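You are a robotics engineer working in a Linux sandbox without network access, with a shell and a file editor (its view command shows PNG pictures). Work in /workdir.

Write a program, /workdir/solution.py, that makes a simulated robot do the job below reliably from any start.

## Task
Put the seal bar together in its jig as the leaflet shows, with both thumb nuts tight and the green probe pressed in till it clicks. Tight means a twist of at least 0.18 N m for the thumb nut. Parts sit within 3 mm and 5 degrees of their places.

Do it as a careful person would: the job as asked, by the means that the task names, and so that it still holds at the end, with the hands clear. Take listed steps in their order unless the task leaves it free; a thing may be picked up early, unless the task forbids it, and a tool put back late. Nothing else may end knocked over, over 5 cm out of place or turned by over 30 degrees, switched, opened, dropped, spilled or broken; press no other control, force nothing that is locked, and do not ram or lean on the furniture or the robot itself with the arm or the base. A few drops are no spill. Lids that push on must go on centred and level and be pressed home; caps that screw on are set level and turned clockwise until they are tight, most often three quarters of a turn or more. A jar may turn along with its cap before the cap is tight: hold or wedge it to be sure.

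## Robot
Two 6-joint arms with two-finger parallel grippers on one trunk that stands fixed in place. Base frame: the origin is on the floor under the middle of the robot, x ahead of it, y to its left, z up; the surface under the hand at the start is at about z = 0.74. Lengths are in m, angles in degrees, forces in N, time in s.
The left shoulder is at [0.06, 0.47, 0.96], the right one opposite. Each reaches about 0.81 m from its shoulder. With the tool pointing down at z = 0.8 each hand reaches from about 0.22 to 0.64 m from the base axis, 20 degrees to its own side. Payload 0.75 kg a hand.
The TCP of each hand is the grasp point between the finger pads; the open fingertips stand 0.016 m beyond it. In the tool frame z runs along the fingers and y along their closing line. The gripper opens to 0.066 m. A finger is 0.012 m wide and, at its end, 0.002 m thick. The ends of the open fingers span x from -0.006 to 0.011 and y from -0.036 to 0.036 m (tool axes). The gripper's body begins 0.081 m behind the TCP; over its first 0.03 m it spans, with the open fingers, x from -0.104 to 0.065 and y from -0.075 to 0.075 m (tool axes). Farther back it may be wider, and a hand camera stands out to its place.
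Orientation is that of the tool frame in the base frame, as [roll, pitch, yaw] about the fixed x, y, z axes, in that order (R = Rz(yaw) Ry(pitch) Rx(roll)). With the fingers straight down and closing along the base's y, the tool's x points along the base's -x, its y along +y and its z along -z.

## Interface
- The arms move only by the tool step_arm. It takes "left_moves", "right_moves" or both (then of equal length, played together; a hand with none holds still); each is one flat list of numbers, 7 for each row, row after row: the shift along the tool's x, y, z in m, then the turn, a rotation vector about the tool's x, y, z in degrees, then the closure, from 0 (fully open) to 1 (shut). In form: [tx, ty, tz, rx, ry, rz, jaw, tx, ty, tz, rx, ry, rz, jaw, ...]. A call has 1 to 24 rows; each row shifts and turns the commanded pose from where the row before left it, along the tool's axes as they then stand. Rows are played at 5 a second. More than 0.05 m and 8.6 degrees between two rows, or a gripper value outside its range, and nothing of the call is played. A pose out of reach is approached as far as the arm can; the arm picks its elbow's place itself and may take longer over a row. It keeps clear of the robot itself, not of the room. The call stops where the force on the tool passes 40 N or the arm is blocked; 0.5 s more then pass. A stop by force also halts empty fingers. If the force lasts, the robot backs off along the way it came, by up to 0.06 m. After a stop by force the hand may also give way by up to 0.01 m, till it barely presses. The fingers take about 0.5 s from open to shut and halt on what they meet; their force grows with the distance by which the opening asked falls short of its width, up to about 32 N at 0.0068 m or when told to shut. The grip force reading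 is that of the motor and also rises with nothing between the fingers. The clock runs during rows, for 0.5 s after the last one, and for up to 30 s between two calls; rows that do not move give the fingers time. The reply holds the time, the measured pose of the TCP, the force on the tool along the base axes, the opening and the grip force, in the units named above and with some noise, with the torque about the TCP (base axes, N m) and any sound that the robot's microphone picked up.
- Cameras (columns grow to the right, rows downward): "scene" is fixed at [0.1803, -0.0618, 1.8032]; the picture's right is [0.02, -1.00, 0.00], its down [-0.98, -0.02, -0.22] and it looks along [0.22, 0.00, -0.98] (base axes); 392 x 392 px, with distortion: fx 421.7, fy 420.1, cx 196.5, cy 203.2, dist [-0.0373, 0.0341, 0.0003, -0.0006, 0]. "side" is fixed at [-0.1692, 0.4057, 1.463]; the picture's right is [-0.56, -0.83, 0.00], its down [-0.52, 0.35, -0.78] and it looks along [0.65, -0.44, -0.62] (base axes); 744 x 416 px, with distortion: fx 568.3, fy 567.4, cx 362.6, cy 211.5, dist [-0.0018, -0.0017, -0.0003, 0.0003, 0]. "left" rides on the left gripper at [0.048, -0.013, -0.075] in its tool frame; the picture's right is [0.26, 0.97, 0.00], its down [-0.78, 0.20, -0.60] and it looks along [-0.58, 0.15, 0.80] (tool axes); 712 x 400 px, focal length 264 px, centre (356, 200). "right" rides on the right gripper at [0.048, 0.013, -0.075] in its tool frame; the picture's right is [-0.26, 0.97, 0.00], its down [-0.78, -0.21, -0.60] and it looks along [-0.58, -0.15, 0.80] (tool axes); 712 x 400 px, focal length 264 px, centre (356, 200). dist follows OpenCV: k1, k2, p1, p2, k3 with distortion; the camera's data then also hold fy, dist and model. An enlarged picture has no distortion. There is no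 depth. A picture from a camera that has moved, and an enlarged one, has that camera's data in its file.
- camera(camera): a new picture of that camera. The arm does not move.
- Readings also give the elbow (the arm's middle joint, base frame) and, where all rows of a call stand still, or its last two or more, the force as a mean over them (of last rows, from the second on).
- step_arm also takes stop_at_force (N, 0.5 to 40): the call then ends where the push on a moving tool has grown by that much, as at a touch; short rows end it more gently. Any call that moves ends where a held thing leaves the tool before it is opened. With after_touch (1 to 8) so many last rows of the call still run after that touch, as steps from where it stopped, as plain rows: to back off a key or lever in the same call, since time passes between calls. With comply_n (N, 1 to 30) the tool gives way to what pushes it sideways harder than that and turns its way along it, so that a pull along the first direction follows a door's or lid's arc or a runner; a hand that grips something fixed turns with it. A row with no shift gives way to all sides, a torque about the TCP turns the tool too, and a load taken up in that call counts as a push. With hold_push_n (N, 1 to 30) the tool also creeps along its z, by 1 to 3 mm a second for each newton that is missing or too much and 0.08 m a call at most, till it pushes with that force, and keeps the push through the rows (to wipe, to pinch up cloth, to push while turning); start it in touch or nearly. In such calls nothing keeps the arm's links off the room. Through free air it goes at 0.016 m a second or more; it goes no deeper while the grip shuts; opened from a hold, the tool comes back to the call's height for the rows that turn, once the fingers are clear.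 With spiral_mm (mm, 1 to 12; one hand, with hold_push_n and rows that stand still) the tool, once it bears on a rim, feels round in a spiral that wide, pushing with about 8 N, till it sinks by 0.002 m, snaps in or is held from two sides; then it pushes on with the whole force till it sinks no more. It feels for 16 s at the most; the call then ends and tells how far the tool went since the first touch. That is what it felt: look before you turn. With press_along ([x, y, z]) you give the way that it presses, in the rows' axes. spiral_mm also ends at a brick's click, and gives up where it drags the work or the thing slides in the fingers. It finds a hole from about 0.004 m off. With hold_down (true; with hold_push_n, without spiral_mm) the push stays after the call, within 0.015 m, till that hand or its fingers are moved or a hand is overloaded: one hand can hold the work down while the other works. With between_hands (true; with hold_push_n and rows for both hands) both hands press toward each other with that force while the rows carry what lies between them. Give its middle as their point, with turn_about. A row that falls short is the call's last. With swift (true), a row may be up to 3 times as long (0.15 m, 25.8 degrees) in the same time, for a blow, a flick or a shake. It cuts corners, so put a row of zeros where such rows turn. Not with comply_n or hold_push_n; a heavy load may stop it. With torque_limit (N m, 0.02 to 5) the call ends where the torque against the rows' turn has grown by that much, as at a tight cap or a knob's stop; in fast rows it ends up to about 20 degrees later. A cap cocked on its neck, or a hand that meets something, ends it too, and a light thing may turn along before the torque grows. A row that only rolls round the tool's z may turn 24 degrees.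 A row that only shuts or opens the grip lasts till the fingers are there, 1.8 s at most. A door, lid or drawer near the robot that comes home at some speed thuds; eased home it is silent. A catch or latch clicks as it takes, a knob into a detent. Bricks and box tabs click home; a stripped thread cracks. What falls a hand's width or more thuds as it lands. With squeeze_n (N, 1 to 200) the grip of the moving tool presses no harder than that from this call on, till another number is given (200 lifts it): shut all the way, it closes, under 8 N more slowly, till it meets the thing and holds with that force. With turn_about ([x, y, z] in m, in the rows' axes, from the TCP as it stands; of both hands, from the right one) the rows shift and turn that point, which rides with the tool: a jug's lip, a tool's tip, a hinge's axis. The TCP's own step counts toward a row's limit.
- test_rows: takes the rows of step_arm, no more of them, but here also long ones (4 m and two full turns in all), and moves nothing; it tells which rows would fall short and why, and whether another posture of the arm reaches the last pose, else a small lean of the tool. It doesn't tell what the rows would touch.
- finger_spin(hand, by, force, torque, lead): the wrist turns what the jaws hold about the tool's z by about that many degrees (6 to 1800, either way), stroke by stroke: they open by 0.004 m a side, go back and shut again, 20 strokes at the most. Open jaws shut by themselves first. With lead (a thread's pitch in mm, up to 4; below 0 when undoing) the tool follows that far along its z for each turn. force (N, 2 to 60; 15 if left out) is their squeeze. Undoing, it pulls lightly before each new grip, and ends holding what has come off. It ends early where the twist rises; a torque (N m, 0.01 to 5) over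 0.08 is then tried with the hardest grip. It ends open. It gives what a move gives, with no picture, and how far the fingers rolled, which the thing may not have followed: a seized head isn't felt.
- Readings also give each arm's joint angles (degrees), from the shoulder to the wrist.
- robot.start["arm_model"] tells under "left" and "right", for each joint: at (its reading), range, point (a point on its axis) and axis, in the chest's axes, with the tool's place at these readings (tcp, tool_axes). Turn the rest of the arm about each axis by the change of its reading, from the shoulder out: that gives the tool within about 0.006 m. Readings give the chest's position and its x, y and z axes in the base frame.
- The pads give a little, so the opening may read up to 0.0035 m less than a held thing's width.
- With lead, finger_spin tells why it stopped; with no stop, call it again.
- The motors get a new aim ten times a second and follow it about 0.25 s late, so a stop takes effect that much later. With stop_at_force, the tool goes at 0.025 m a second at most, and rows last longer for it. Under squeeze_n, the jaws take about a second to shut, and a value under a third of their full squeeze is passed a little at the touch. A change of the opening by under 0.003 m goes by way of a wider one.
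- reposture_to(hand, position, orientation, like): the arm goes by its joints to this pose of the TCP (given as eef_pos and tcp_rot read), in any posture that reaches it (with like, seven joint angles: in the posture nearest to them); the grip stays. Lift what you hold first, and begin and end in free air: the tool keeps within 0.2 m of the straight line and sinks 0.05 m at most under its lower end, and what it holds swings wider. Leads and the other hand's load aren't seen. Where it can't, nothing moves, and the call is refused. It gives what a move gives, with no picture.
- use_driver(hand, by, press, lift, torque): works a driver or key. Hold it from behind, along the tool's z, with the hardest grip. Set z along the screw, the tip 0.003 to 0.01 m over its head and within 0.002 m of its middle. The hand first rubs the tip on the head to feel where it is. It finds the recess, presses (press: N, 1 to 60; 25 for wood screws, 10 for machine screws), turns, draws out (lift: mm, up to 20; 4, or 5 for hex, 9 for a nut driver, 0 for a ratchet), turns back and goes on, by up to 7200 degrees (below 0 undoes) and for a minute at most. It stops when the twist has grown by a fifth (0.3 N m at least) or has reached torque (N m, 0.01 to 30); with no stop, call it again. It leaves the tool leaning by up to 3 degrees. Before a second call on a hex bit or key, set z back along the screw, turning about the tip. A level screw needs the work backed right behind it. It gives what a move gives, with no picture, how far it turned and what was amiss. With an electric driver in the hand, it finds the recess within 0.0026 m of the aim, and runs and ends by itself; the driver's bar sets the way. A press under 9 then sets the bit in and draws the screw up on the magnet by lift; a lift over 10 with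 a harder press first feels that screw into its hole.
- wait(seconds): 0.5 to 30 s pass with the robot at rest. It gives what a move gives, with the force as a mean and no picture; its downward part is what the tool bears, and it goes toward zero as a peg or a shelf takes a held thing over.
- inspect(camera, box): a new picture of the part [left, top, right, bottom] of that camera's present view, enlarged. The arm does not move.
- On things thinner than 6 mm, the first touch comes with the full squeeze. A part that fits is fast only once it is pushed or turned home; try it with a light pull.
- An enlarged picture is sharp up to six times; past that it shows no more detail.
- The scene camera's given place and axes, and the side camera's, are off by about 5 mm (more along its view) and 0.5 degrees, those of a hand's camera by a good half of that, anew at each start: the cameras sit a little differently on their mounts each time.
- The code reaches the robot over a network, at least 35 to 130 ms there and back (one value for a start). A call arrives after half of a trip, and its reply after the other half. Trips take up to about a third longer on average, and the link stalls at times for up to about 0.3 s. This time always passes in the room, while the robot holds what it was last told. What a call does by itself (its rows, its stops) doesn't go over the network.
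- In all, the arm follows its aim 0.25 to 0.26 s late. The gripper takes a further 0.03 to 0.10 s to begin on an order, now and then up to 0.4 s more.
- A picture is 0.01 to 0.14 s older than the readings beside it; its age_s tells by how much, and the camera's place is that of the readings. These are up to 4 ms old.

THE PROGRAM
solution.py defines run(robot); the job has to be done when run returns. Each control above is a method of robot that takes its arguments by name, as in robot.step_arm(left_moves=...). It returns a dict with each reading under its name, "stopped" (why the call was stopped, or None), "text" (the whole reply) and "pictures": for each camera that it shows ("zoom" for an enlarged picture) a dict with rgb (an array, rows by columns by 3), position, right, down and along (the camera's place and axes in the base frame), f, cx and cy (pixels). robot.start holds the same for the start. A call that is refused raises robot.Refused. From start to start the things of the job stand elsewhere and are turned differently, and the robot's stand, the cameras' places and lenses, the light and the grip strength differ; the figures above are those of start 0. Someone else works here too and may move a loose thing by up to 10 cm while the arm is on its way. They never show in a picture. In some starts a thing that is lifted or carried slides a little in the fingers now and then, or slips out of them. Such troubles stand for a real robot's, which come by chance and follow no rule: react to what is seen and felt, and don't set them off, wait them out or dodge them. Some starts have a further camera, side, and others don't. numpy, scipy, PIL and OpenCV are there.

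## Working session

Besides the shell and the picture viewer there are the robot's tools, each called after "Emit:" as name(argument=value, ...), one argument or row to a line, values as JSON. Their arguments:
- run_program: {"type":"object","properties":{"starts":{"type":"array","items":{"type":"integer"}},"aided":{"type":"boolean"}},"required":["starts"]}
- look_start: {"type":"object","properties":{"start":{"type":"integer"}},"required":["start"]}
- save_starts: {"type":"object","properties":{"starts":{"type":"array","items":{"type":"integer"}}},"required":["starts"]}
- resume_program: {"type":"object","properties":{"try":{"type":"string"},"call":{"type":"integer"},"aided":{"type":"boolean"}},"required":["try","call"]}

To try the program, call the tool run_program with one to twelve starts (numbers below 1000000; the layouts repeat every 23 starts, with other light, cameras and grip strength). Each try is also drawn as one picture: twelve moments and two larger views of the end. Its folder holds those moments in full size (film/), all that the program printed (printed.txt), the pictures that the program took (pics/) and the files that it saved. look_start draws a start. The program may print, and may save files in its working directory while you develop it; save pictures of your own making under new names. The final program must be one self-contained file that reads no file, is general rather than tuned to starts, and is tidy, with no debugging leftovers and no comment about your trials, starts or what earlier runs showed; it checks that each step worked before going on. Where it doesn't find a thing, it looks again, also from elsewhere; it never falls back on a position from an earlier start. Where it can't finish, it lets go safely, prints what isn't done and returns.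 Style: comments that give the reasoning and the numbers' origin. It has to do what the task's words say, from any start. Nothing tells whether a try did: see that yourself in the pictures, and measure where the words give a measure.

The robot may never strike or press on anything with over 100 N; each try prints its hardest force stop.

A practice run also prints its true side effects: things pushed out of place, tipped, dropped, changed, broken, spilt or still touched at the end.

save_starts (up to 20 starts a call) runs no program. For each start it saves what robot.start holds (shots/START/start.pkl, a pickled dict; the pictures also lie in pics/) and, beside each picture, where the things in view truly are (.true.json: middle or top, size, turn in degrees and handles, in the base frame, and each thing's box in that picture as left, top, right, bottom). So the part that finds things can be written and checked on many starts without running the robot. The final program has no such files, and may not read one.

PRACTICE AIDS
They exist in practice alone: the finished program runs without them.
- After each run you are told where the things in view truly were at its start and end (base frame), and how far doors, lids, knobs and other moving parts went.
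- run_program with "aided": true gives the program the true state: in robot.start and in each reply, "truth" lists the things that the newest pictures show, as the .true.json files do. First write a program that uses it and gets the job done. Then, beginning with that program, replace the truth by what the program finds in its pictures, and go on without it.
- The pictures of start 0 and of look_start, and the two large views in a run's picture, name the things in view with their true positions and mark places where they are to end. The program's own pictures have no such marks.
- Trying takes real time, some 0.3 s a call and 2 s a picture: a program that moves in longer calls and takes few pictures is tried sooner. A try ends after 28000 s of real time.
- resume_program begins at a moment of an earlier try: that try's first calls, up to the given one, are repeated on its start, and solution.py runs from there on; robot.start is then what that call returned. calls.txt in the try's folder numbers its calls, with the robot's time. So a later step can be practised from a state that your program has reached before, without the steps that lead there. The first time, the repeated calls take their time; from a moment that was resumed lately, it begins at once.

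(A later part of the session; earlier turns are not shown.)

```bash
cd /workdir && cat src/a_geo.py src/b_vision.py src/c_shapes.py
```

```text
from copy import copy
from functools import cached_property, partial
from itertools import product

import numpy as np
import cv2
from scipy.spatial import ConvexHull
from scipy.spatial.transform import Rotation

MM = 1e-3
TABLE = 0.74                                    # height of the bench top
EX, EY, EZ = np.eye(3)
rad, deg, norm, inv, span = np.radians, np.degrees, np.linalg.norm, np.linalg.inv, np.linspace


# ---------------------------------------------------------------- geometry

def unit(v):
    v = np.asarray(v, float)
    return v / norm(v, axis=-1, keepdims=True)


def rot(axis, angle):
    """Rotation matrix about a unit axis; the angle in degrees."""
    x, y, z = axis
    k = np.array([[0, -z, y], [z, 0, -x], [-y, x, 0]])
    return np.eye(3) + np.sin(rad(angle)) * k + (1 - np.cos(rad(angle))) * k @ k


def frame(p=(0, 0, 0), R=np.eye(3)):
    """A pose as a 4 x 4 matrix, or a stack of them."""
    T = np.zeros(np.broadcast_shapes(np.shape(p)[:-1], np.shape(R)[:-2]) + (4, 4))
    T[..., :3, :3], T[..., :3, 3], T[..., 3, 3] = R, p, 1
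    return T


def apply(T, points):
    return np.asarray(points, float) @ T[:3, :3].T + T[:3, 3]


def shifted(T, d):
    return frame(T[..., :3, 3] + d, T[..., :3, :3])


def twist(x, pivot):
    """The motion that turns by the rotation vector x[3:] about pivot, then shifts by x[:3]."""
    R = Rotation.from_rotvec(x[3:]).as_matrix()
    return frame(pivot - R @ pivot + x[:3], R)


def offset(A, B):
    """Shift and rotation vector, in base axes, that lead from pose A to pose B."""
    return np.r_[B[:3, 3] - A[:3, 3], Rotation.from_matrix(B[:3, :3] @ A[:3, :3].T).as_rotvec()]


def between(A, B, t):
    return twist(offset(A, B) * t, A[:3, 3]) @ A


def heading(v):
    return deg(np.arctan2(v[1], v[0]))


def wrap(angle, period=360):
    return (angle + period / 2) % period - period / 2


class Solid:
    """A convex body, given by its corners and kept as half-spaces."""

    def __init__(self, corners, planes=None):
        self.corners = np.asarray(corners, float)
        if planes is None:
            planes = np.unique(ConvexHull(self.corners).equations.round(7), axis=0)
        self.planes = planes

    def at(self, T):
        return Solid(apply(T, self.corners), self.planes @ inv(T))

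    def distance(self, points):
        """Distance of points from the body, negative inside; too small beside an edge."""
        return (points @ self.planes[:, :3].T + self.planes[:, 3]).max(-1)

    def hides(self, eye, points, margin=-0.2 * MM):
        """Which points the body, grown by margin, hides from the eye."""
        start = self.planes[:, :3] @ eye + self.planes[:, 3] - margin
        rate = (points - eye) @ self.planes[:, :3].T
        t = -start / np.where(abs(rate) < 1e-12, 1e-12, rate)
        enter = np.where(rate < 0, t, 0).max(1)
        leave = np.where(rate >= 0, t, 1).min(1)
        return np.maximum(enter, 0) < np.minimum(leave, 1)


def box(x, y, z):
    """A box between the given limits, in mm."""
    return Solid(np.array([[a, b, c] for a in x for b in y for c in z]) * MM)


def skin(solids, step):
    """Points about step mm apart on the surfaces of solids."""
    points = []
    for solid in solids:
        for a, b, c in solid.corners[ConvexHull(solid.corners).simplices]:
            n = int(max(norm(b - a), norm(c - a), norm(c - b)) / (0.7 * step * MM)) + 1
            i, j = np.triu_indices(n + 1)
            points.append(a + np.outer(n - j, b - a) / n + np.outer(i, c - a) / n)
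    points = np.vstack([s.corners for s in solids] + points)
    _, first = np.unique(np.rint(points / (0.7 * step * MM)), axis=0, return_index=True)
    return np.vstack([s.corners for s in solids] + [points[first]])


def ring(axis, n):
    """n unit vectors round an axis."""
    u = unit(np.cross(axis, EX if abs(axis[0]) < 0.9 else EY))
    a = (np.arange(n) + 0.5) * 2 * np.pi / n
    return np.outer(np.cos(a), u) + np.outer(np.sin(a), np.cross(axis, u))


# ---------------------------------------------------------------- seeing

BLUE, BRASS, BROWN, GREEN, LIGHT, DARK, UNSEEN, ANY = range(8)
# How well a pixel's colour (column) suits the one expected (row).  Steel takes any colour
# but the bench's, and a dark pixel may be a shadow or the robot.
SUITS = np.eye(8, dtype=np.float32)
SUITS[:, UNSEEN], SUITS[:DARK, DARK], SUITS[ANY, BRASS:UNSEEN] = 0.6, 0.3, 1


class Shape:
    """What a rigid thing looks like: edges to measure it by, patches of colour to find
    it by, and convex bodies that hide things and must not be hit.  Built in mm."""

    def __init__(self):
        # An edge point: place, tangent, direction into its face, that face's normal, colour.
        self.edges = np.zeros((0, 13))
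        self.patches = np.zeros((0, 4))         # place, colour
        self.tubes = []                         # their outline depends on the view
        self.solids = []

    def _add_edges(self, points, tangent, inward, normal, colour):
        columns = np.broadcast_arrays(points * MM, tangent, inward, normal)
        self.edges = np.vstack([self.edges, np.c_[np.hstack(columns), [colour] * len(points)]])

    def line(self, a, b, inward, normal, colour, step=3):
        a, b = np.array(a, float), np.array(b, float)
        n = max(3, int(norm(b - a) / step))
        self._add_edges(np.linspace(a, b, n + 2)[1:-1], unit(b - a), inward, normal, colour)

    def block(self, x, y, z, colour, faces="xyz"):
        """A box with the rims of its faces across the named axes."""
        limits = (x, y, z)
        self.solids.append(box(*limits))
        for i in map("xyz".index, faces):
            for side in (0, 1):
                for j in {0, 1, 2} - {i}:
                    for end in (0, 1):
                        a = np.zeros(3)
                        a[i], a[j] = limits[i][side], limits[j][end]
                        along = np.eye(3)[3 - i - j]
                        self.line(a + along * limits[3 - i - j][0], a + along * limits[3 - i - j][1],
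                                  np.eye(3)[j] * (1 - 2 * end), np.eye(3)[i] * (2 * side - 1), colour)

    def circle(self, centre, normal, radius, colour, hole=False):
        out = ring(normal, int(np.clip(5 * radius, 16, 48)))
        self._add_edges(centre + radius * out, np.cross(normal, out), out if hole else -out,
                        normal, colour)

    def tube(self, a, b, radius, colour, ends=(True, True)):
        """A cylinder, with the rims of those ends that have a sharp one."""
        a, b = np.array(a, float), np.array(b, float)
        axis = unit(b - a)
        self.tubes.append((a * MM, b * MM, radius * MM, colour))
        self.solids.append(Solid(np.vstack([e + radius * ring(axis, 12) for e in (a, b)]) * MM))
        out = ring(axis, int(np.clip(5 * radius, 16, 48)))
        for centre, normal, sharp in zip((a, b), (-axis, axis), ends):
            if sharp:
                self.circle(centre, normal, radius, colour)
                self._add_edges(centre + radius * out, np.cross(axis, out), -normal, out, colour)

    def patch(self, xs, ys, zs, colour):
        grid = np.stack(np.meshgrid(xs, ys, zs), -1).reshape(-1, 3) * MM
        self.patches = np.vstack([self.patches, np.c_[grid, [colour] * len(grid)]])

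    def plus(self, other, T):
        """This shape together with another that stands at T in its frame."""
        both, R = Shape(), T[:3, :3]
        e, p = other.edges, other.patches
        both.edges = np.vstack([self.edges, np.c_[apply(T, e[:, :3]), e[:, 3:6] @ R.T,
                                                  e[:, 6:9] @ R.T, e[:, 9:12] @ R.T, e[:, 12]]])
        both.patches = np.vstack([self.patches, np.c_[apply(T, p[:, :3]), p[:, 3]]])
        both.tubes = self.tubes + [(apply(T, a), apply(T, b), r, c) for a, b, r, c in other.tubes]
        both.solids = self.solids + other.solids_at(T)
        return both

    def around(self, point, radius):
        """Just the edges that are near the vertical through a point."""
        near = Shape()
        near.edges = self.edges[norm(self.edges[:, :2] - point[:2], axis=1) < radius]
        near.tubes = [tube for tube in self.tubes if norm(tube[0][:2] - point[:2]) < radius]
        return near

    def solids_at(self, T):
        return [s.at(T) for s in self.solids]

    def outline(self, eye):
        """The edge points that face the eye: place, tangent, inward direction, colour."""
        e = self.edges
        e = e[(unit(eye - e[:, :3]) * e[:, 9:12]).sum(1) > 0.12]
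        found = [e[:, [0, 1, 2, 3, 4, 5, 6, 7, 8, 12]]]
        for a, b, radius, colour in self.tubes:
            axis = unit(b - a)
            across = eye - a - axis * ((eye - a) @ axis)
            sine = radius / norm(across)
            if sine < 0.9:
                n = int(np.clip(norm(b - a) / MM, 6, 40))
                for side in (-1, 1):
                    out = sine * unit(across) + side * np.sqrt(1 - sine ** 2) * np.cross(axis, unit(across))
                    points = np.linspace(a, b, n + 2)[1:-1] + radius * out
                    found.append(np.c_[points, np.tile(np.r_[axis, -out, colour], (n, 1))])
        return np.vstack(found)


def tints(rgb):
    """Logarithmic lightness, red against blue, and green against both: light of another
    strength or cast only adds a constant to each."""
    r, g, b = np.moveaxis(np.log(cv2.GaussianBlur(rgb, (0, 0), 0.7) + 8), 2, 0)
    return np.stack([(r + g + b) / 3, r - b, g - (r + b) / 2], -1)


def bench_tint(rgb):
    t = tints(rgb.astype(np.float32)).reshape(-1, 3)
    return np.median(t[(t[:, 1] < -0.25) & (t[:, 0] > np.log(50))], axis=0)


def camera_pose(picture):
    axes = np.array([picture["right"], picture["down"], picture["along"]]).T
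    return frame(picture["position"], Rotation.from_matrix(axes).as_matrix())


class View:
    """The geometry of a picture without distortion.  Screens are the solids of the robot
    that may be in the way."""

    def __init__(self, picture, pose, screens):
        self.f = picture["f"]
        self.centre = np.array([picture["cx"], picture["cy"]]) - 0.5
        self.size = np.array(picture["rgb"].shape[1::-1])
        self.pose = pose
        self.screens = [solid.at(inv(pose)) for solid in screens]

    def pixels(self, points):
        """Where points show, and how far ahead of the camera they are."""
        c = apply(inv(self.pose), points)
        return self.centre + self.f * c[..., :2] / np.maximum(c[..., 2:], 1e-3), c[..., 2]

    def covers(self, uv, border=4):
        return ((uv > border) & (uv < self.size - 1 - border)).all(-1)

    def sees(self, points, solids):
        uv, depth = self.pixels(points)
        seen = self.covers(uv) & (depth > 0.02)
        for solid in solids:
            seen[seen] = ~solid.hides(self.pose[:3, 3], points[seen])
        local = apply(inv(self.pose), points)
        for solid in self.screens:
            seen[seen] = ~solid.hides(np.zeros(3), local[seen], 0.7 * MM)
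        return seen

    def motion(self, points, centre):
        """Where points show, and how those pixels move with a twist about the centre."""
        uv, depth = self.pixels(points)
        pull = np.dstack([np.tile(np.eye(2), (len(uv), 1, 1)), (self.centre - uv) / self.f])
        pull = (self.f / depth)[:, None, None] * pull @ self.pose[:3, :3].T
        return uv, np.dstack([pull, np.cross((points - centre)[:, None], pull)])

    def outline(self, shape, T, solids):
        """The shape's edge points in view, their normals in the picture and the colours inside."""
        e = shape.outline(apply(inv(T), self.pose[:3, 3]))
        e = e[self.sees(apply(T, e[:, :3]), solids + shape.solids_at(T))]
        points = apply(T, e[:, :3])
        uv, _ = self.pixels(points)
        tangent, inward = (self.pixels(apply(T, e[:, :3] + 1e-4 * e[:, k:k + 3]))[0] - uv for k in (3, 6))
        normal = unit(tangent[:, ::-1] * [1, -1] + 1e-12)
        return points, normal * np.where((normal * inward).sum(1) < 0, -1, 1)[:, None], e[:, 9].astype(int)

    def information(self, shape, T, solids):
        """What the visible edges would tell of a shape's pose if each were measured to 1 mm."""
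        points, normal, _ = self.outline(shape, T, solids)
        J = (normal[..., None] * self.motion(points, T[:3, 3])[1]).sum(1) * self.pixels(points)[1][:, None] / self.f
        return J.T @ J / MM ** 2


class Shot(View):
    """A view with its picture."""

    def __init__(self, picture, pose, tint, screens=()):
        super().__init__(picture, pose, screens)
        self.rgb = picture["rgb"].astype(np.float32)
        # Against the bench's blue, grey things are 0.5 redder, brass and the plate 1.3;
        # brass is 0.25 greener than the plate, and the probe 0.5.
        light, red, green = np.moveaxis(tints(self.rgb) - tint, 2, 0)
        self.colours = np.where(light > -0.1, LIGHT, DARK).astype(np.uint8)
        self.colours[(red < 0.22) & (light > -0.7)] = BLUE
        self.colours[red > 0.85] = BROWN
        self.colours[(red > 0.8) & (green > 0.11)] = BRASS
        self.colours[(red < 0.7) & (green > 0.28)] = GREEN

    def plan(self, points):
        """The colour behind each of many points, with the robot blanked out."""
        v, u = np.mgrid[2:self.size[1]:4, 2:self.size[0]:4]
        rays = np.c_[(np.c_[u.ravel(), v.ravel()] - self.centre) / self.f, np.ones(u.size)]
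        hidden = np.zeros(u.size, np.uint8)
        for solid in self.screens:
            hidden |= solid.hides(np.zeros(3), 2 * rays, MM)
        hidden = cv2.resize(cv2.dilate(hidden.reshape(u.shape), None), self.colours.shape[::-1])
        uv, depth = self.pixels(points)
        uv[depth < 0.02] = -1
        return cv2.remap(np.where(hidden, UNSEEN, self.colours).astype(np.uint8), uv.astype(np.float32), None,
                         cv2.INTER_NEAREST, borderValue=UNSEEN)

    def news(self, earlier):
        """This shot with all that already showed in an earlier one painted over in the bench's
        blue.  The grain is about one grey level, and soft shadows are up to twenty."""
        shot = copy(self)
        shot.colours = np.where(abs(cv2.GaussianBlur(self.rgb - earlier, (0, 0), 1)).max(2) > 22, self.colours, BLUE)
        return shot

    def colour_at(self, uv):
        u, v = np.moveaxis(np.clip(np.rint(uv), 0, self.size - 1).astype(int), -1, 0)
        return self.colours[v, u]

    @cached_property
    def evidence(self):
        """Pictures of how well each pixel suits each colour, and then of how near it is to an
        edge whose normal has each of 12 directions.  Beyond the border all is undecided."""
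        smooth = cv2.GaussianBlur(self.rgb, (0, 0), 1.2)
        du, dv = (cv2.Sobel(smooth, -1, *order, scale=0.25) for order in ((1, 0), (0, 1)))
        doubled = ((du + 1j * dv) ** 2).sum(2)
        slope = 10 * np.sqrt(doubled)
        edges = cv2.Canny(slope.real.astype(np.int16), slope.imag.astype(np.int16), 60, 110, L2gradient=True) > 0
        angle = np.angle(slope, deg=True)
        layers = [cv2.GaussianBlur(row[self.colours], (0, 0), 2) for row in SUITS]
        for direction in range(0, 180, 15):
            elsewhere = ~(edges & (abs(wrap(angle - direction, 180)) < 20))
            layers.append(1 / (1 + cv2.distanceTransform(elsewhere.astype(np.uint8), cv2.DIST_L2, 3) ** 1.5 / 6))
        return np.pad(np.array(layers)[:, 1:-1, 1:-1], ((0, 0), (1, 1), (1, 1)), constant_values=0.4)

    def edge_offsets(self, uv, normal, colour, reach):
        """How far along normal (which points into the face) the best edge lies from each
        pixel, and whether there is one with the face's colour on its inner side."""
        steps = np.arange(-reach - 2, reach + 3)
        path = uv[:, None] + steps[:, None] * normal[:, None]
        along = normal[:, None, ::-1] * [1.5, -1.5]
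        profile = sum(cv2.remap(self.rgb, (path + k * along).astype(np.float32), None, cv2.INTER_LINEAR,
                                borderMode=cv2.BORDER_REPLICATE) for k in (-1, 0, 1)) / 3
        slope = norm(profile[:, 2:] - profile[:, :-2], axis=2)
        before, mid, after = slope[:, :-2], slope[:, 1:-1], slope[:, 2:]
        inner = self.colour_at(path[:, 2:-2] + 2.5 * normal[:, None])
        fits = (inner == colour[:, None]) | (colour[:, None] == ANY)
        peak = (mid > before) & (mid >= after) & (mid > 9) & fits
        score = peak * np.sqrt(mid) * np.exp(-0.5 * (steps[2:-2] / (0.6 * reach)) ** 2)
        i, k = np.arange(len(uv)), score.argmax(1)
        bend = np.minimum(before[i, k] - 2 * mid[i, k] + after[i, k], -1e-6)
        return steps[2:-2][k] + 0.5 * (before[i, k] - after[i, k]) / bend, peak[i, k]


def spread(shift, turn):
    """Standard deviations of a pose from mm and degrees, each one number or three."""
    return np.r_[np.ones(3) * shift * MM, rad(np.ones(3) * turn)]


def search(shape, T, shots, sigma, pivot, solids, rng):
    """The pose near T at which the shape's edges and colours agree best with the pictures,
    by differential evolution: a local fit would lock on to the nearest of many parallel edges."""
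    views = []
    for shot in shots:
        points, normal, colour = shot.outline(shape, T, solids)
        patches = np.c_[apply(T, shape.patches[:, :3]), shape.patches[:, 3]]
        patches = patches[shot.sees(patches[:, :3], solids + shape.solids_at(T))]
        direction = np.rint(deg(np.arctan2(normal[:, 1], normal[:, 0])) / 15) % 12
        marks = np.vstack([rng.permutation(np.c_[points, len(SUITS) + direction])[:120], rng.permutation(patches)[:60]])
        uv, J = shot.motion(marks[:, :3], pivot)
        views.append((shot, marks[:, 3].astype(int), (uv + 0.5).T.astype(np.float32), (J * sigma).transpose(1, 2, 0)))

    def score(x):
        total = -0.5 * (x ** 2).sum(1)
        for shot, layer, uv, J in views:
            u, v = (np.clip(uv[k] + x @ J[k], 0, shot.size[k] - 1).astype(int) for k in (0, 1))
            total += 0.8 * shot.evidence[layer, v, u].sum(1)
        return total

    x = 1.3 * rng.standard_normal((3000, 6))
    x = x[np.argsort(-score(x))[:120]]
    scores = score(x)
    for _ in range(70):
        a, b = rng.integers(len(x), size=(2, len(x)))
        leaders = x[rng.choice(np.argsort(-scores)[:25], len(x))]
        trial = x + rng.uniform(0.2, 0.9, (len(x), 1)) * (leaders - x + x[a] - x[b])
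        new = score(trial)
        x[new > scores], scores = trial[new > scores], np.maximum(new, scores)
    return twist(x[scores.argmax()] * sigma, pivot) @ T


class Fit:
    """A measured pose; share is the part of the expected edge points that were found."""

    def __init__(self, pose, found, share, cov):
        self.pose, self.found, self.share, self.cov = pose, found, share, cov


def match_edges(shape, T, prior, shots, sigma, pivot, solids, reaches):
    """Least squares on the distances between the shape's edges and the pictures', which
    are sought again within each of the reaches (mm).  The prior pose holds what the
    edges leave open."""
    for reach in reaches:
        x = offset(frame(pivot), T @ inv(prior) @ frame(pivot))
        centre = pivot + x[:3]
        rows, expected = [], 0
        for shot in shots:
            points, normal, colour = shot.outline(shape, T, solids)
            if len(points):
                uv, J = shot.motion(points, centre)
                scale = MM * shot.f / shot.pixels(points)[1]
                pixels = int(np.clip(round(reach * np.median(scale)), 2, 30))
                miss, ok = shot.edge_offsets(uv, normal, colour, pixels)
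                noise = np.hypot(0.3, 0.1 * scale)
                rows.append(np.c_[(normal[..., None] * J).sum(1), miss, noise, np.maximum(noise, pixels / 4)][ok])
                expected += len(points)
        if not rows:
            return Fit(prior, 0, 0, np.diag(sigma ** 2))
        rows = np.vstack(rows)
        J, (miss, noise, width), step = rows[:, :6], rows[:, 6:].T, np.zeros(6)
        for narrowing in (3, 2, 1, 1):
            # Neighbouring points share their errors, so four count as one.
            weight = 0.25 / noise ** 2 / (1 + ((miss - J @ step) / (narrowing * width)) ** 2) ** 2
            information = J.T @ (J * weight[:, None]) + np.diag(sigma ** -2)
            step = np.linalg.solve(information, J.T @ (weight * miss) - x / sigma ** 2)
        T = twist(step, centre) @ T
    found = int((abs(miss - J @ step) < 2 * noise).sum())
    return Fit(T, found, found / expected, np.linalg.inv(information))


def locate(shape, T, shots, sigma, pivot=None, solids=()):
    """Measure a shape that is expected at T, give or take sigma about the pivot."""
    pivot, solids, rng = T[:3, 3] if pivot is None else pivot, list(solids), np.random.default_rng(0)
    fits = []
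    while len(fits) < 2 or len(fits) < 5 and max(fit.share for fit in fits) < 0.7:
        start = search(shape, T, shots, sigma, pivot, solids, rng) if fits else T
        fits.append(match_edges(shape, start, T, shots, sigma, pivot, solids, (2, 1.5, 1, 0.7, 0.5, 0.5)))
    return max(fits, key=lambda fit: fit.found)

# ---------------------------------------------------------------- the things
# Sizes in mm, measured in enlarged pictures.

BAR_TOP, CLAMP_TOP, PLATE_TOP, STUD_TOP, STUD_Y, GROOVE_X = 28, 44, 54, 67, 52, 16


def make_bar():
    """The bar in its jig.  Origin: on the bench under the middle hole; the black block is at -y."""
    s, top = Shape(), BAR_TOP
    s.block((-27, 27), (-85, 85), (8, top), BRASS)
    s.block((-29, 29), (-113, -85), (8, top), DARK)
    # The grooves interrupt the rim at which the brass meets the block.
    across_groove = (abs(s.edges[:, 1] + 85 * MM) < 1e-6) & (abs(abs(s.edges[:, 0]) - GROOVE_X * MM) < 9.5 * MM)
    s.edges = s.edges[~across_groove]
    s.circle((0, 0, top), EZ, 2.9, BRASS, hole=True)
    for side in (-1, 1):
        x = side * GROOVE_X
        for wall in (-1, 1):
            s.line((x + wall * 6.5, -85, top), (x + wall * 6.5, 77, top), wall * EX, EZ, BRASS, 6)
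            s.line((x + wall * 9.05, -106, top), (x + wall * 9.05, -86, top), wall * EX, EZ, ANY)
        s.line((x - 6, 77.2, top), (x + 6, 77.2, top), EY, EZ, BRASS, 2)
        s.line((x - 8, -106.8, top), (x + 8, -106.8, top), -EY, EZ, ANY, 2)
        s.tube((0, side * STUD_Y, top), (0, side * STUD_Y, PLATE_TOP), 2.95, ANY, (False, False))
        s.tube((0, side * STUD_Y, PLATE_TOP), (0, side * STUD_Y, STUD_TOP - 2), 2.85, ANY, (False, False))
        s.solids += [box((side * 28, side * 38), (y - 11, y + 11), (8, 18)) for y in (-62, 62)]
    s.block((-42, 42), (-128.2, 100.1), (0, 6.7), LIGHT, "z")
    s.solids += [box((-20, 20), (-124, 96), (8, 18)), box((-12, 12), (-152, 124), (0, 5))]
    s.patch(span(-24, 24, 5), span(-82, 82, 20), top, BRASS)
    s.patch(span(-26, 26, 6), span(-110, -88, 4), top, DARK)
    s.patch((-39, 39), span(-124, 96, 20), 8, LIGHT)
    s.patch(span(-38, 38, 8), (-126, 98), 8, LIGHT)
    s.patch((-48, 48), span(-124, 96, 20), 0, BLUE)
    s.patch((-38, -28, -18, 18, 28, 38), (-134, 106), 0, BLUE)
    return s


def make_heater():
    """Along y, about its middle; the ceramic end is at -y."""
    s = Shape()
    s.tube((0, -71, 0), (0, 90, 0), 6.25, ANY, (False, True))
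    s.tube((0, -90, 0), (0, -71.3, 0), 8.5, LIGHT)
    s.patch((-4, 0, 4), span(-64, 86, 12), 3, ANY)
    s.patch((-6, 0, 6), span(-86, -72, 4), 5, LIGHT)
    s.patch((-13, 13), span(-90, -74, 5), 0, BLUE)
    s.patch((-11, 11), span(80, 92, 5), 0, BLUE)
    s.patch(span(-9, 9, 5), (-99, 99), 0, BLUE)
    return s


def make_slab(thickness, colour):
    """The clamp or the plate: along y, about the middle of its underside."""
    s = Shape()
    s.block((-27, 27), (-80, 80), (0.7, thickness), BROWN if colour == BROWN else ANY)
    for y in (-STUD_Y, 0, STUD_Y):
        s.circle((0, y, thickness), EZ, 3.55, colour, hole=True)
    s.patch((-23, -10, 10, 23), span(-76, 76, 12), thickness, colour)
    s.patch((-35, 35), span(-76, 76, 12), thickness / 2, BLUE)
    s.patch(span(-22, 22, 8), (-76, 76), thickness, colour)
    s.patch(span(-24, 24, 8), (-88, 88), thickness / 2, BLUE)
    return s


def make_nut():
    """Upright, about the middle of its underside."""
    s = Shape()
    s.tube((0, 0, 6.4), (0, 0, 19), 13.8, ANY)
    s.tube((0, 0, 0), (0, 0, 6.4), 7.4, ANY, (True, False))
    s.circle((0, 0, 19), EZ, 3.45, ANY, hole=True)
    for x, y, _ in ring(EZ, 12):
        s.patch(11 * x, 11 * y, 19, ANY)
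        s.patch(6 * x, 6 * y, 19, ANY)
        s.patch(21 * x, 21 * y, 12, BLUE)
    return s


def make_probe():
    """Along y, about the middle of its handle; the tip is at -y."""
    s = Shape()
    s.tube((0, -13, 0), (0, 11, 0), 9, GREEN, (True, False))
    s.tube((0, 11, 0), (0, 14, 0), 6.5, GREEN, (False, True))
    s.tube((0, -19, 0), (0, -13, 0), 8, ANY, (True, False))
    s.tube((0, -50, 0), (0, -19, 0), 2.5, ANY, (False, False))
    s.tube((0, -52, 0), (0, -50, 0), 1.3, ANY, (True, False))
    s.patch((-6, 0, 6), span(-11, 11, 6), 5, GREEN)
    s.patch((-3, 3), -17, 5, ANY)
    s.patch(0, span(-49, -23, 10), 2, ANY)
    s.patch((-14, 14), span(-14, 14, 4), 0, BLUE)
    s.patch((-7, 7), span(-48, -28, 3), 0, BLUE)
    s.patch((-6, 0, 6), 20, 0, BLUE)
    return s


def make_rack():
    """The heaters' rack, about the middle of its foot."""
    s = Shape()
    s.block((-50.4, 50.4), (-73, 73), (0, 3), LIGHT, "z")
    s.solids += [box((-45, 45), (y - 5.5, y + 5.5), (3, 23)) for y in (-55, 55)]
    s.patch((-46, -10, 0, 10, 46), span(-66, 66, 8), 3, ANY)
    s.patch((-58, 58), span(-66, 66, 10), 0, BLUE)
    s.patch((-46, -9, 0, 9, 46), (-81, 81), 0, BLUE)
    return s


def make_stand():
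    """The probe's stand, a block between two flat ears, about the middle of its foot."""
    s = Shape()
    s.block((-18, 18), (-18, 18), (0.5, 40), ANY)
    s.block((-12, 12), (-40, 40), (0, 3.5), ANY, "z")
    s.circle((0, 0, 40), EZ, 3.3, ANY, hole=True)
    s.solids.append(box((-6, 6), (-36, 36), (3, 6)))
    s.patch(span(-14, 14, 4), span(-14, 14, 4), 40, LIGHT)
    s.patch((-8, 8), (-36, -24, 24, 36), 3.5, ANY)
    s.patch((-8, 8), (-50, 50), 0, BLUE)
    s.patch((-22, 22), (-42, 42), 0, BLUE)
    s.patch((-38, 38), (-10, 0, 10), 20, BLUE)
    return s


def fingertips(gap):
    """The edges of the last 20 mm of the fingers, which the hand's camera sees against the bench."""
    s = Shape()
    for side in (-1, 1):
        y = side * (gap / MM / 2 - 0.43)
        s.line((-4.9, y, 16), (4.9, y, 16), -EZ, -side * EY, DARK, 0.7)
        s.line((-4.9, y, 16), (-11.65, y + side * 1.8, -4), EX, -side * EY, DARK, 1)
        s.line((4.9, y + side * 2.05, 16), (8.85, y + side * 10.9, -4), -side * EY, EX, DARK, 1)
    return s


def fingers(gap):
    """The two fingers as wedges, in the tool's frame."""
    blade = [(-5, 16, 2), (5, 16, 2), (-12, -4, 8), (-22, -56, 27), (17, -38, 26), (-18, -80, 27), (15, -80, 27)]
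    knuckle = [(17, -38, 25), (26, -50, 27), (27, -60, 27), (15, -66, 27), (0, -50, 27)]
    return [Solid([np.array([x, side * (gap / MM / 2 + y), z]) * MM for x, z, thick in part for y in (0, thick)])
            for side in (-1, 1) for part in (blade, knuckle)]


# The rest of the hand: rail, motor, the camera in use and the spare one opposite; and the arm.
GRIPPER = [box((-24, 20), (-76, 76), (-108, -80)), box((-34, 26), (-30, 30), (-215, -100)),
           box((46, 63), (-24, 24), (-96, -78)),
           Solid([np.array([x, y, z]) * MM for y in (-25, 25) for x, z in
                  ((-107, -95), (-116, -118), (-70, -138), (-30, -140), (-30, -115), (-62, -110))])]
LOWER_ARM, UPPER_ARM = box((-40, 40), (-48, 48), (-330, 20)), box((-100, 40), (-55, 55), (-330, 45))
BAR, RACK, STAND = make_bar(), make_rack(), make_stand()
DECK = box((0, 184), (-600, 600), (700, 841))   # the robot's own, in the base frame
```

```bash
cd /workdir && cat src/d_arm.py src/e_bench.py
```

```text
# ---------------------------------------------------------------- the arms
# Link lengths follow from robot.start["arm_model"].  The joints are waist, shoulder, elbow,
# forearm roll, wrist pitch and tool roll, in radians about z, y, y, z, y, z.

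ELBOW, FOREARM, HAND = np.array([0.0595, 0, 0.3]), 0.3, 0.1998
UPPER, STRAIGHT = norm(ELBOW), np.arctan2(ELBOW[0], ELBOW[2])
# Inside the joints' ranges, and clear of the straight elbow and the straight wrist.
LOWEST = rad([-120, -60, deg(STRAIGHT) + 9, -110, 16, -171])
HIGHEST = rad([120, 68.5, 160, 110, 120, 171])
# Half the play that friction leaves between a joint and its aim.
SLACK = rad([0.27, 0.58, 0.33, 0.13, 0.15, 0.15])
MOST_SAG = rad([1, 3, 6, 2.5, 3.5, 2.5])        # a longer lag comes from a touch, not from the load
STIFFNESS = np.array([60, 265, 227, 80, 70, 10])  # N m per radian of lag behind the aim
WIDEST = 0.066


class Trouble(Exception):
    """A step did not work out; the job looks again and tries anew."""


def spin(axis, angles):
    return Rotation.from_rotvec(np.multiply.outer(angles, axis)).as_matrix()


def links(q, side):
    """Frames at the elbow, the wrist and the TCP, for one set of joints or a stack."""
    q0, q1, q2, q3, q4, q5 = np.asarray(q).T
    upper = spin(EZ, q0) @ spin(EY, q1)
    fore = upper @ spin(EY, q2) @ spin(EZ, q3)
    tool = fore @ spin(EY, q4) @ spin(EZ, q5)
    elbow = shoulder(side) + upper @ ELBOW
    wrist = elbow + FOREARM * fore[..., 2]
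    return frame(elbow, upper), frame(wrist, fore), frame(wrist + HAND * tool[..., 2], tool)


def shoulder(side):
    return np.array([0.06, -0.47 * side, 0.96])


def solve_joints(T, side):
    """The joints, elbow up, for a pose of the TCP or a stack; out of reach the elbow is straight."""
    x, y, z = (T[..., :3, 3] - HAND * T[..., :3, 2] - shoulder(side)).T
    bend = np.arccos(np.clip((x * x + y * y + z * z - UPPER ** 2 - FOREARM ** 2) / (2 * UPPER * FOREARM), -1, 1))
    waist = np.arctan2(y, x)
    lift = np.arctan2(np.hypot(x, y), z) - np.arctan2(FOREARM * np.sin(bend), UPPER + FOREARM * np.cos(bend))
    W = np.swapaxes(spin(EZ, waist) @ spin(EY, lift + bend), -1, -2) @ T[..., :3, :3]
    return np.stack([waist, lift - STRAIGHT, bend + STRAIGHT, np.arctan2(W[..., 1, 2], W[..., 0, 2]),
                     np.arccos(np.clip(W[..., 2, 2], -1, 1)), np.arctan2(W[..., 2, 1], -W[..., 2, 0])], -1)


def leaning(azimuth, tilt, roll=0):
    """The tool tilted from straight down toward an azimuth; at roll 0 its camera is underneath."""
    return rot(EZ, azimuth) @ rot(EY, 180 - tilt) @ rot(EZ, roll)


def jacobian(function, x):
    """How the pose function(x) moves with each number in x."""
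    here = function(x)
    return np.array([offset(here, function(x + d)) for d in 1e-5 * np.eye(len(x))]).T / 1e-5


class Arm:
    """One arm.  Its poses are true ones, of the point between the fingertips' middles: the
    readings are corrected by what the hand's camera has seen of the bar."""

    # What may be off, as seen from the hand's camera: the joints' zeros, the hand on the
    # wrist, and the shoulder's place against the scene camera's idea of the bar.
    DOUBT = np.r_[rad([1.5, 1.3, 1.3, 4, 2.5, 2.5]), spread(2, 0.3), np.array([7, 7, 3]) * MM]

    def __init__(self, robot, name):
        self.robot, self.name = robot, name
        self.side = 1 if name == "right" else -1
        self.errors, self.doubt, self.sightings = np.zeros(15), np.diag(self.DOUBT ** 2), []
        self.read(robot.start)
        self.aim, self.opening = self.q, self.gap
        self.sag, self.slack = np.zeros(6), SLACK
        self.heard = ""
        self.given_mount = inv(self.reading) @ camera_pose(robot.start["pictures"][name])
        self.mount = shifted(self.given_mount, -5 * MM * EX)

    # -- where the hand is

    def read(self, reply):
        self.reply = reply
        self.gap = reply[self.name + "_finger_gap"]
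        # Friction blurs these two by 6 N and 0.2 N m; the sideways forces it drowns.
        self.upthrust, self.twist = reply[self.name + "_contact_force"][2], reply[self.name + "_moment"][2]
        # The joints are given to 0.1 degree only, a millimetre at the hand; the pose refines them.
        self.q = rad(np.delete(reply[self.name + "_joint angles"], 2)) * [self.side, 1, 1, self.side, 1, self.side]
        self.refine(self.reading, 0.03)

    @property
    def reading(self):
        turned = Rotation.from_euler("xyz", self.reply[self.name + "_tcp_rot"], degrees=True)
        return frame(self.reply[self.name + "_eef_pos"], turned.as_matrix())

    def refine(self, reading, doubt):
        """Fit the joints, known to so many degrees, to a reading of the TCP's pose."""
        J = jacobian(lambda q: links(q, self.side)[2], self.q)
        noise = np.diag(spread(0.05, 0.03) ** 2) / rad(doubt) ** 2
        self.q = self.q + J.T @ np.linalg.solve(J @ J.T + noise, offset(links(self.q, self.side)[2], reading))

    def track(self, picture):
        """The joints creep at rest; the place given with the hand's picture tells how far."""
        self.refine(camera_pose(picture) @ inv(self.given_mount), 0.2)

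    def pose_at(self, q, errors=None):
        e = self.errors if errors is None else errors
        return shifted(links(q + e[:6], self.side)[2] @ twist(e[6:12], np.zeros(3)), e[12:])

    def joints_for(self, T):
        e = self.errors
        return solve_joints(shifted(T, -e[12:]) @ inv(twist(e[6:12], np.zeros(3))), self.side) - e[:6]

    def room(self, q):
        """How far joints are from their limits, in degrees; below 0 they are beyond."""
        q_true = q + self.errors[:6] * [0, 0, 1, 0, 0, 0]
        return deg(np.minimum(np.minimum(q, q_true) - LOWEST, HIGHEST - q).min(-1))

    @property
    def pose(self):
        return self.pose_at(self.q)

    def pose_doubt(self):
        """Standard deviations of the hand's pose."""
        J = jacobian(lambda e: self.pose_at(self.q, e), self.errors)
        return np.hypot(np.sqrt(np.diag(J @ self.doubt @ J.T)), spread(1, 0.25))

    def learn(self, true_pose, cov):
        """Take in a sighting of where the hand truly is, and fit the errors to all so far."""
        cov = cov + np.diag(spread(0.8, 0.2) ** 2)
        self.sightings.append((self.q, true_pose @ self.mount, inv(cov)))
        for _ in range(3):
            information, pull = np.diag(self.DOUBT ** -2), -self.errors / self.DOUBT ** 2
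            for q, camera, weight in self.sightings:
                J = jacobian(lambda e: self.pose_at(q, e), self.errors)
                information += J.T @ weight @ J
                pull += J.T @ weight @ offset(self.pose_at(q), camera @ inv(self.mount))
            self.doubt = inv(information)
            self.errors = self.errors + self.doubt @ pull

    def solids(self, whole=True):
        """The whole arm, or just the fingers."""
        elbow, wrist, _ = (shifted(T, self.errors[12:]) for T in links(self.q + self.errors[:6], self.side))
        rest = [UPPER_ARM.at(elbow), LOWER_ARM.at(wrist)] + [s.at(self.pose) for s in GRIPPER]
        return [s.at(self.pose) for s in fingers(self.gap)] + (rest if whole else [])

    def looking_at(self, point, azimuth, tilt, roll, distance):
        """The pose from which the camera sees a point just beyond the open fingertips."""
        R = leaning(azimuth, tilt, roll)
        return frame(point - R @ (unit([-0.25, -0.09 * self.side, 1]) * distance + self.mount[:3, 3]), R)

    # -- moving

    def divided(self, path, shift, turn):
        """The joint path, with its steps halved till none is longer than so many mm and degrees."""
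        path = np.array(path)
        while True:
            poses = links(path, self.side)[2]
            steps = inv(poses[:-1]) @ poses[1:]
            turns = np.maximum(Rotation.from_matrix(steps[:, :3, :3]).magnitude(), abs(np.diff(path, axis=0)).max(1))
            long = np.flatnonzero((norm(steps[:, :3, 3], axis=1) > shift * MM) | (deg(turns) > turn))
            if len(long) == 0:
                return path
            path = np.insert(path, long + 1, (path[long] + path[long + 1]) / 2, 0)

    def play(self, aims, **options):
        """Send joint aims as rows.  Returns why the robot stopped, if it did."""
        aims = self.divided([self.aim, *aims], 45, 8)[1:]
        for first in range(0, len(aims), 24):
            poses = links(np.vstack([self.aim, aims[first:first + 24]]), self.side)[2]
            steps = inv(poses[:-1]) @ poses[1:]
            rows = np.c_[steps[:, :3, 3], Rotation.from_matrix(steps[:, :3, :3]).as_rotvec(degrees=True),
                         [np.clip(1 - self.opening / WIDEST, 0, 1)] * len(steps)]
            self.read(self.robot.step_arm(**{self.name + "_moves": rows.ravel().tolist()}, **options))
            self.heard += "".join(line for line in self.reply["text"].splitlines() if line.startswith("heard"))
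            if self.reply["stopped"]:
                self.aim = self.q
                return self.reply["stopped"]
            self.aim = aims[first:first + 24][-1]
        return None

    def lead(self, q, way):
        """Aim minus joint at which each joint begins to move the given way (1 or -1; 0 gives the
        middle of its slack).  The shoulder sags and rubs more the farther the wrist is out."""
        out = UPPER * np.sin(q[..., 1] + STRAIGHT) + FOREARM * np.sin(q[..., 1] + q[..., 2]) - 0.42
        lead = self.sag + way * self.slack
        lead[..., 1] += rad(1.9 * way[..., 1] - 3.8) * out
        return lead

    def per_newton(self, q):
        """The change of the aims that pushes straight down with 1 N.  Aiming lower would also push
        sideways, where the arm is stiffer; so each joint gets its share."""
        return -jacobian(self.pose_at, q)[2] / STIFFNESS

    def follow(self, path, pace=20, free=True, bear=0, **options):
        """Go through joint positions at pace mm a row, on the way bearing down with so many newtons.
        What a free move falls short by corrects the leads; but joints also stick and slip by
        chance, so only a part of it is believed."""
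        qs = self.divided([self.q, *path], pace, min(7.5, 0.4 * pace + 2))
        way = np.diff(qs, axis=0)
        way = np.sign(way) * (abs(way) > rad(0.03))
        aims = qs[1:] + self.lead(qs[1:], way)
        lower = [bear * self.per_newton(q) for q in qs[1:]] if bear else 0
        stopped = self.play(np.vstack([aims + lower, aims[-1]]), **options)
        if free and not stopped:
            short, way = qs[-1] - self.q, way[-1]
            # The waist bears no weight, so only an obstacle holds it back by 15 mm.
            if abs(short[0]) > rad(1.5):
                self.relax()
                return "the " + self.name + " hand has met something"
            stuck = (self.q - qs[0]) * way < rad(0.05) * abs(way)
            far = abs(qs[-1] - qs[0]).max() > rad(5)
            this_way, other_way = (0.8, 0.8) if far else (np.where(stuck, 1, 0.55), np.where(stuck, 0.2, 0.25))
            slack = np.clip(self.slack + way * (this_way - other_way) * short / 2, 0.5 * SLACK, 2 * SLACK)
            self.sag = np.clip(self.sag + this_way * short - way * (slack - self.slack), -MOST_SAG, MOST_SAG)
            self.slack = slack
        return stopped

    def index_on(self, path):
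        return norm(path - self.q, axis=1).argmin()

    def retrace(self, path):
        """Go back to the beginning of a path that the arm is on."""
        self.follow(path[self.index_on(path)::-1], 25)

    def line(self, goal, start=None):
        """Joint positions along the straight line to a pose."""
        start = self.pose if start is None else start
        step = offset(start, goal)
        n = int(max(norm(step[:3]) / (10 * MM), deg(norm(step[3:])) / 5)) + 1
        return self.joints_for(np.array([between(start, goal, t) for t in span(0, 1, n + 1)[1:]]))

    def move(self, goal, pace=10, **options):
        path = self.line(goal)
        if self.room(path).min() < -3.5:
            raise Trouble("a move is out of reach")
        stopped = self.follow(path, pace, **options)
        if stopped:
            raise Trouble(stopped)

    def settle(self, goal, within):
        """Creep up to a pose till the hand is within so many mm of it sideways, counting a
        turn as it shows 50 mm from the TCP.  The height matters less.  It gives up on meeting something."""
        for _ in range(10):
            if norm(offset(self.pose, goal) * [1, 1, 0.4, 0.03, 0.03, 0.05]) < within * MM:
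                break
            leads = self.sag, self.slack
            self.move(goal)
            if self.upthrust > 10:
                self.sag, self.slack = leads
                self.relax()
                break

    def sink(self, tool, step):
        """Go down toward the tool pose till it is reached or the hand stalls.  Returns what is left."""
        stalls, left, leads = 0, self.pose[2, 3] - tool[2, 3], (self.sag, self.slack)
        while stalls < 3 and left > 0.7 * MM and self.upthrust < 8:
            goal = shifted(tool, max(left - step * MM, 0) * EZ)
            if self.room(self.joints_for(goal)) < -0.7:
                break
            self.move(goal, 3)
            before, left = left, self.pose[2, 3] - tool[2, 3]
            stalls = stalls + 1 if before - left < 0.6 * MM else 0
            # What the hand falls short by against a thing says nothing about its joints.
            leads = leads if stalls else (self.sag, self.slack)
            dprint('      sink', show(tool, self.pose), self.upthrust)
        self.sag, self.slack = leads
        return left

    def push(self, line, force):
        """Push straight down with so many newtons more, and undo any drift off the line."""
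        drift = np.linalg.solve(jacobian(self.pose_at, self.q), offset(self.pose, line) * [1, 1, 0, 1, 1, 1])
        return self.play(np.array([self.aim + force * self.per_newton(self.q) + 0.7 * drift] * 2))

    def grip(self, opening, rows=3, **options):
        """Work the fingers with the arm at rest."""
        self.opening = opening
        return self.play(np.array([self.aim] * rows), **options)

    def relax(self):
        """Put the aims in the middle of the slack, where the joints neither push nor creep."""
        self.play(np.array([self.q + self.lead(self.q, np.zeros(6))]))

    def way_to(self, goal, ground, load):
        """Joint positions that lead to a pose, lifted at both ends as far as it takes to clear the
        ground.  Only going up and down may the hand pass things as closely as it does at those ends."""
        points = np.vstack([skin(fingers(self.opening), 6), skin(GRIPPER, 12), *load])

        def clearance(a, b, radius):
            return ground.clearance(self.pose_at(span(a, b, 3 + int(deg(abs(b - a).max()) / 0.7))), points, radius).min()

        def lifts(end):
            q, inward = self.joints_for(end), unit((shoulder(self.side) - end[:3, 3]) * [1, 1, 0])
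            least = min(clearance(q, q, 2), 3 * MM) - 2 * MM
            for back, up in ((0, 0), (0, 15), (0, 30), (5, 45), (10, 60), (20, 100), (60, 60), (40, 150), (120, 150)):
                lifted = np.clip(self.joints_for(shifted(end, (back * inward + up * EZ) * MM)), LOWEST, HIGHEST) if up else q
                if clearance(lifted, lifted, 10) > 12 * MM and clearance(q, lifted, 2) > least:
                    yield back + up, [lifted]

        for (rise, first), (fall, last) in sorted(product(lifts(self.pose), lifts(goal)), key=lambda way: way[0][0] + way[1][0]):
            if clearance(*first, *last, 10) > 12 * MM:
                return first * (rise > 0) + last * (fall > 0) + [self.joints_for(goal)]
        return None

    def travel(self, goal, ground, load=(), pace=25, beside=()):
        """Go to a pose with a load of points, if possible passing above the other arm's solids beside it.
        Where it starts under them, the robot itself keeps its arms apart."""
        if self.room(self.joints_for(goal)) < -2:
            raise Trouble("a pose is out of reach")
        way = self.way_to(goal, ground.plus(beside), load) or self.way_to(goal, ground, load)
        stopped = self.follow(way, pace) if way else "there is no clear way for the " + self.name + " hand"
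        if stopped:
            raise Trouble(stopped)


# ---------------------------------------------------------------- the bench

# The plan of the bench, in cells of 1 mm: rows along x, columns along y.
CORNER = np.array([0.1, -0.7])
GRID = np.dstack(np.mgrid[:820, :1400]) * MM + CORNER


def cells(points):
    """Row and column of the plan under each point."""
    index = np.clip(np.rint((points[..., :2] - CORNER) / MM), 0, np.array(GRID.shape[:2]) - 1)
    return tuple(np.moveaxis(index.astype(int), -1, 0))


def disc(radius):
    return cv2.getStructuringElement(cv2.MORPH_ELLIPSE, (2 * radius + 1, 2 * radius + 1))


def wider_than(mask, radius):
    """The parts of a mask into which a disc of that radius fits."""
    core = cv2.distanceTransform(mask.astype(np.uint8), cv2.DIST_L2, 5) > radius
    return cv2.distanceTransform((~core).astype(np.uint8), cv2.DIST_L2, 5) <= radius + 1


def plan_view(shots, height):
    """The colours that the pictures show, laid on a level plane so high above the bench."""
    points = np.dstack([GRID[::2, ::2], np.full(GRID[::2, ::2].shape[:2], TABLE + height)])
    plan = np.full(points.shape[:2], UNSEEN, np.uint8)
    for shot in shots:
        plan = np.where(plan == UNSEEN, shot.plan(points), plan)
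    return plan.repeat(2, 0).repeat(2, 1)


def candidates(shape, rest, shots, yaws, count=4):
    """The poses on the bench, the likeliest first, at which the shape's patches lie on their
    colours.  rest is its pose over the point of the bench top that it stands on."""
    points, colour = apply(rest, shape.patches[:, :3]), shape.patches[:, 3].astype(int)
    own = np.flatnonzero(colour != BLUE)
    plan = plan_view(shots, points[own, 2].mean())
    suits = np.stack([cv2.blur(SUITS[c][plan], (3, 3)) for c in range(len(SUITS))])
    # Only where its innermost patch fits, on things much smaller than the leaflet.
    key = own[norm(points[own, :2], axis=1).argmin()]
    likely = (suits[colour[key]] > 0.7) & ~wider_than(plan != BLUE, 75)
    where = GRID[::3, ::3][likely[::3, ::3]]
    if len(where) == 0:
        return []
    scores = np.array([suits[(colour, *cells(where[:, None] + ((points - points[key]) @ rot(EZ, yaw).T)[:, :2]))]
                       .mean(1) for yaw in yaws])
    found = []
    while len(found) < count and scores.max() > 0.62:
        turn, k = np.unravel_index(scores.argmax(), scores.shape)
        R = rot(EZ, yaws[turn])
        found.append(frame(np.r_[where[k] - (R @ points[key])[:2], TABLE], R) @ rest)
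        scores[:, norm(where - where[k], axis=1) < 20 * MM] = 0
    return found


class Relief:
    """How high things stand on the bench, for keeping the hand and its load clear of them."""

    def __init__(self, heights):
        self.heights, self.grown = heights, {}

    def plus(self, solids):
        heights = self.heights.copy()
        for solid in solids:
            (top, left), (bottom, right) = np.transpose(cells(np.array([solid.corners.min(0), solid.corners.max(0)])))
            area = np.s_[top:bottom + 1, left:right + 1]
            roofs = solid.planes[solid.planes[:, 2] > 0.02]
            z = (-(GRID[area] @ roofs[:, :2].T + roofs[:, 3]) / roofs[:, 2]).min(-1)
            inside = solid.distance(np.dstack([GRID[area], z])) < 0.5 * MM
            heights[area] = np.where(inside, np.maximum(z, heights[area]), heights[area])
        return Relief(heights)

    def clearance(self, poses, points, radius):
        """For each pose, how high its lowest point is over whatever lies within radius mm of it.
        A negative radius lets it slip past rims."""
        if radius not in self.grown:
            self.grown[radius] = (cv2.dilate if radius > 0 else cv2.erode)(self.heights, disc(abs(radius)))
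        lowest = []
        for batch in np.array_split(poses.reshape(-1, 4, 4), 1 + poses.size // 1600):
            placed = points @ batch[:, :3, :3].swapaxes(1, 2) + batch[:, None, :3, 3]
            lowest.append((placed[..., 2] - self.grown[radius][cells(placed)]).min(1))
        return np.concatenate(lowest).reshape(poses.shape[:-2])


def relief(shots, bar, known):
    """The relief of all but the known solids, and the free part of the bench.  What is not
    blue stands on the bench, and its width tells its height: the plate's thin rest is 10 mm
    high, the leaflet and the bin behind the bar are walls, and anything between gets 48 mm."""
    plan, eye = plan_view(shots, 0), shots[0].pose[:3, 3]
    explained = np.zeros_like(plan)
    for solid in known:
        rays = solid.corners - eye
        shadow = np.vstack([eye + rays * (TABLE - eye[2]) / rays[:, 2:], solid.corners])
        cv2.fillConvexPoly(explained, cv2.convexHull(np.transpose(cells(shadow)[::-1]).astype(np.int32)), 1)
    other = np.isin(plan, (BRASS, BROWN, GREEN, LIGHT)) & (GRID[..., 0] > 0.21) & (cv2.dilate(explained, disc(4)) == 0)
    heights = np.full(plan.shape, TABLE, np.float32)
    heights[wider_than(other, 3.2)] = TABLE + 11 * MM
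    heights[wider_than(other, 11.5)] = TABLE + 48 * MM
    heights[wider_than(other & (GRID[..., 0] > bar[0, 3]), 35)] = TABLE + 0.27
    # The floor is blue too, so only what lies near the bar counts as free bench.
    near = (abs(GRID - bar[:2, 3]) < (0.21, 0.42)).all(-1)
    free = near & ~wider_than((plan != BLUE) & (cv2.dilate(explained, disc(4)) == 0), 3.2)
    return Relief(heights).plus([DECK]), free
```

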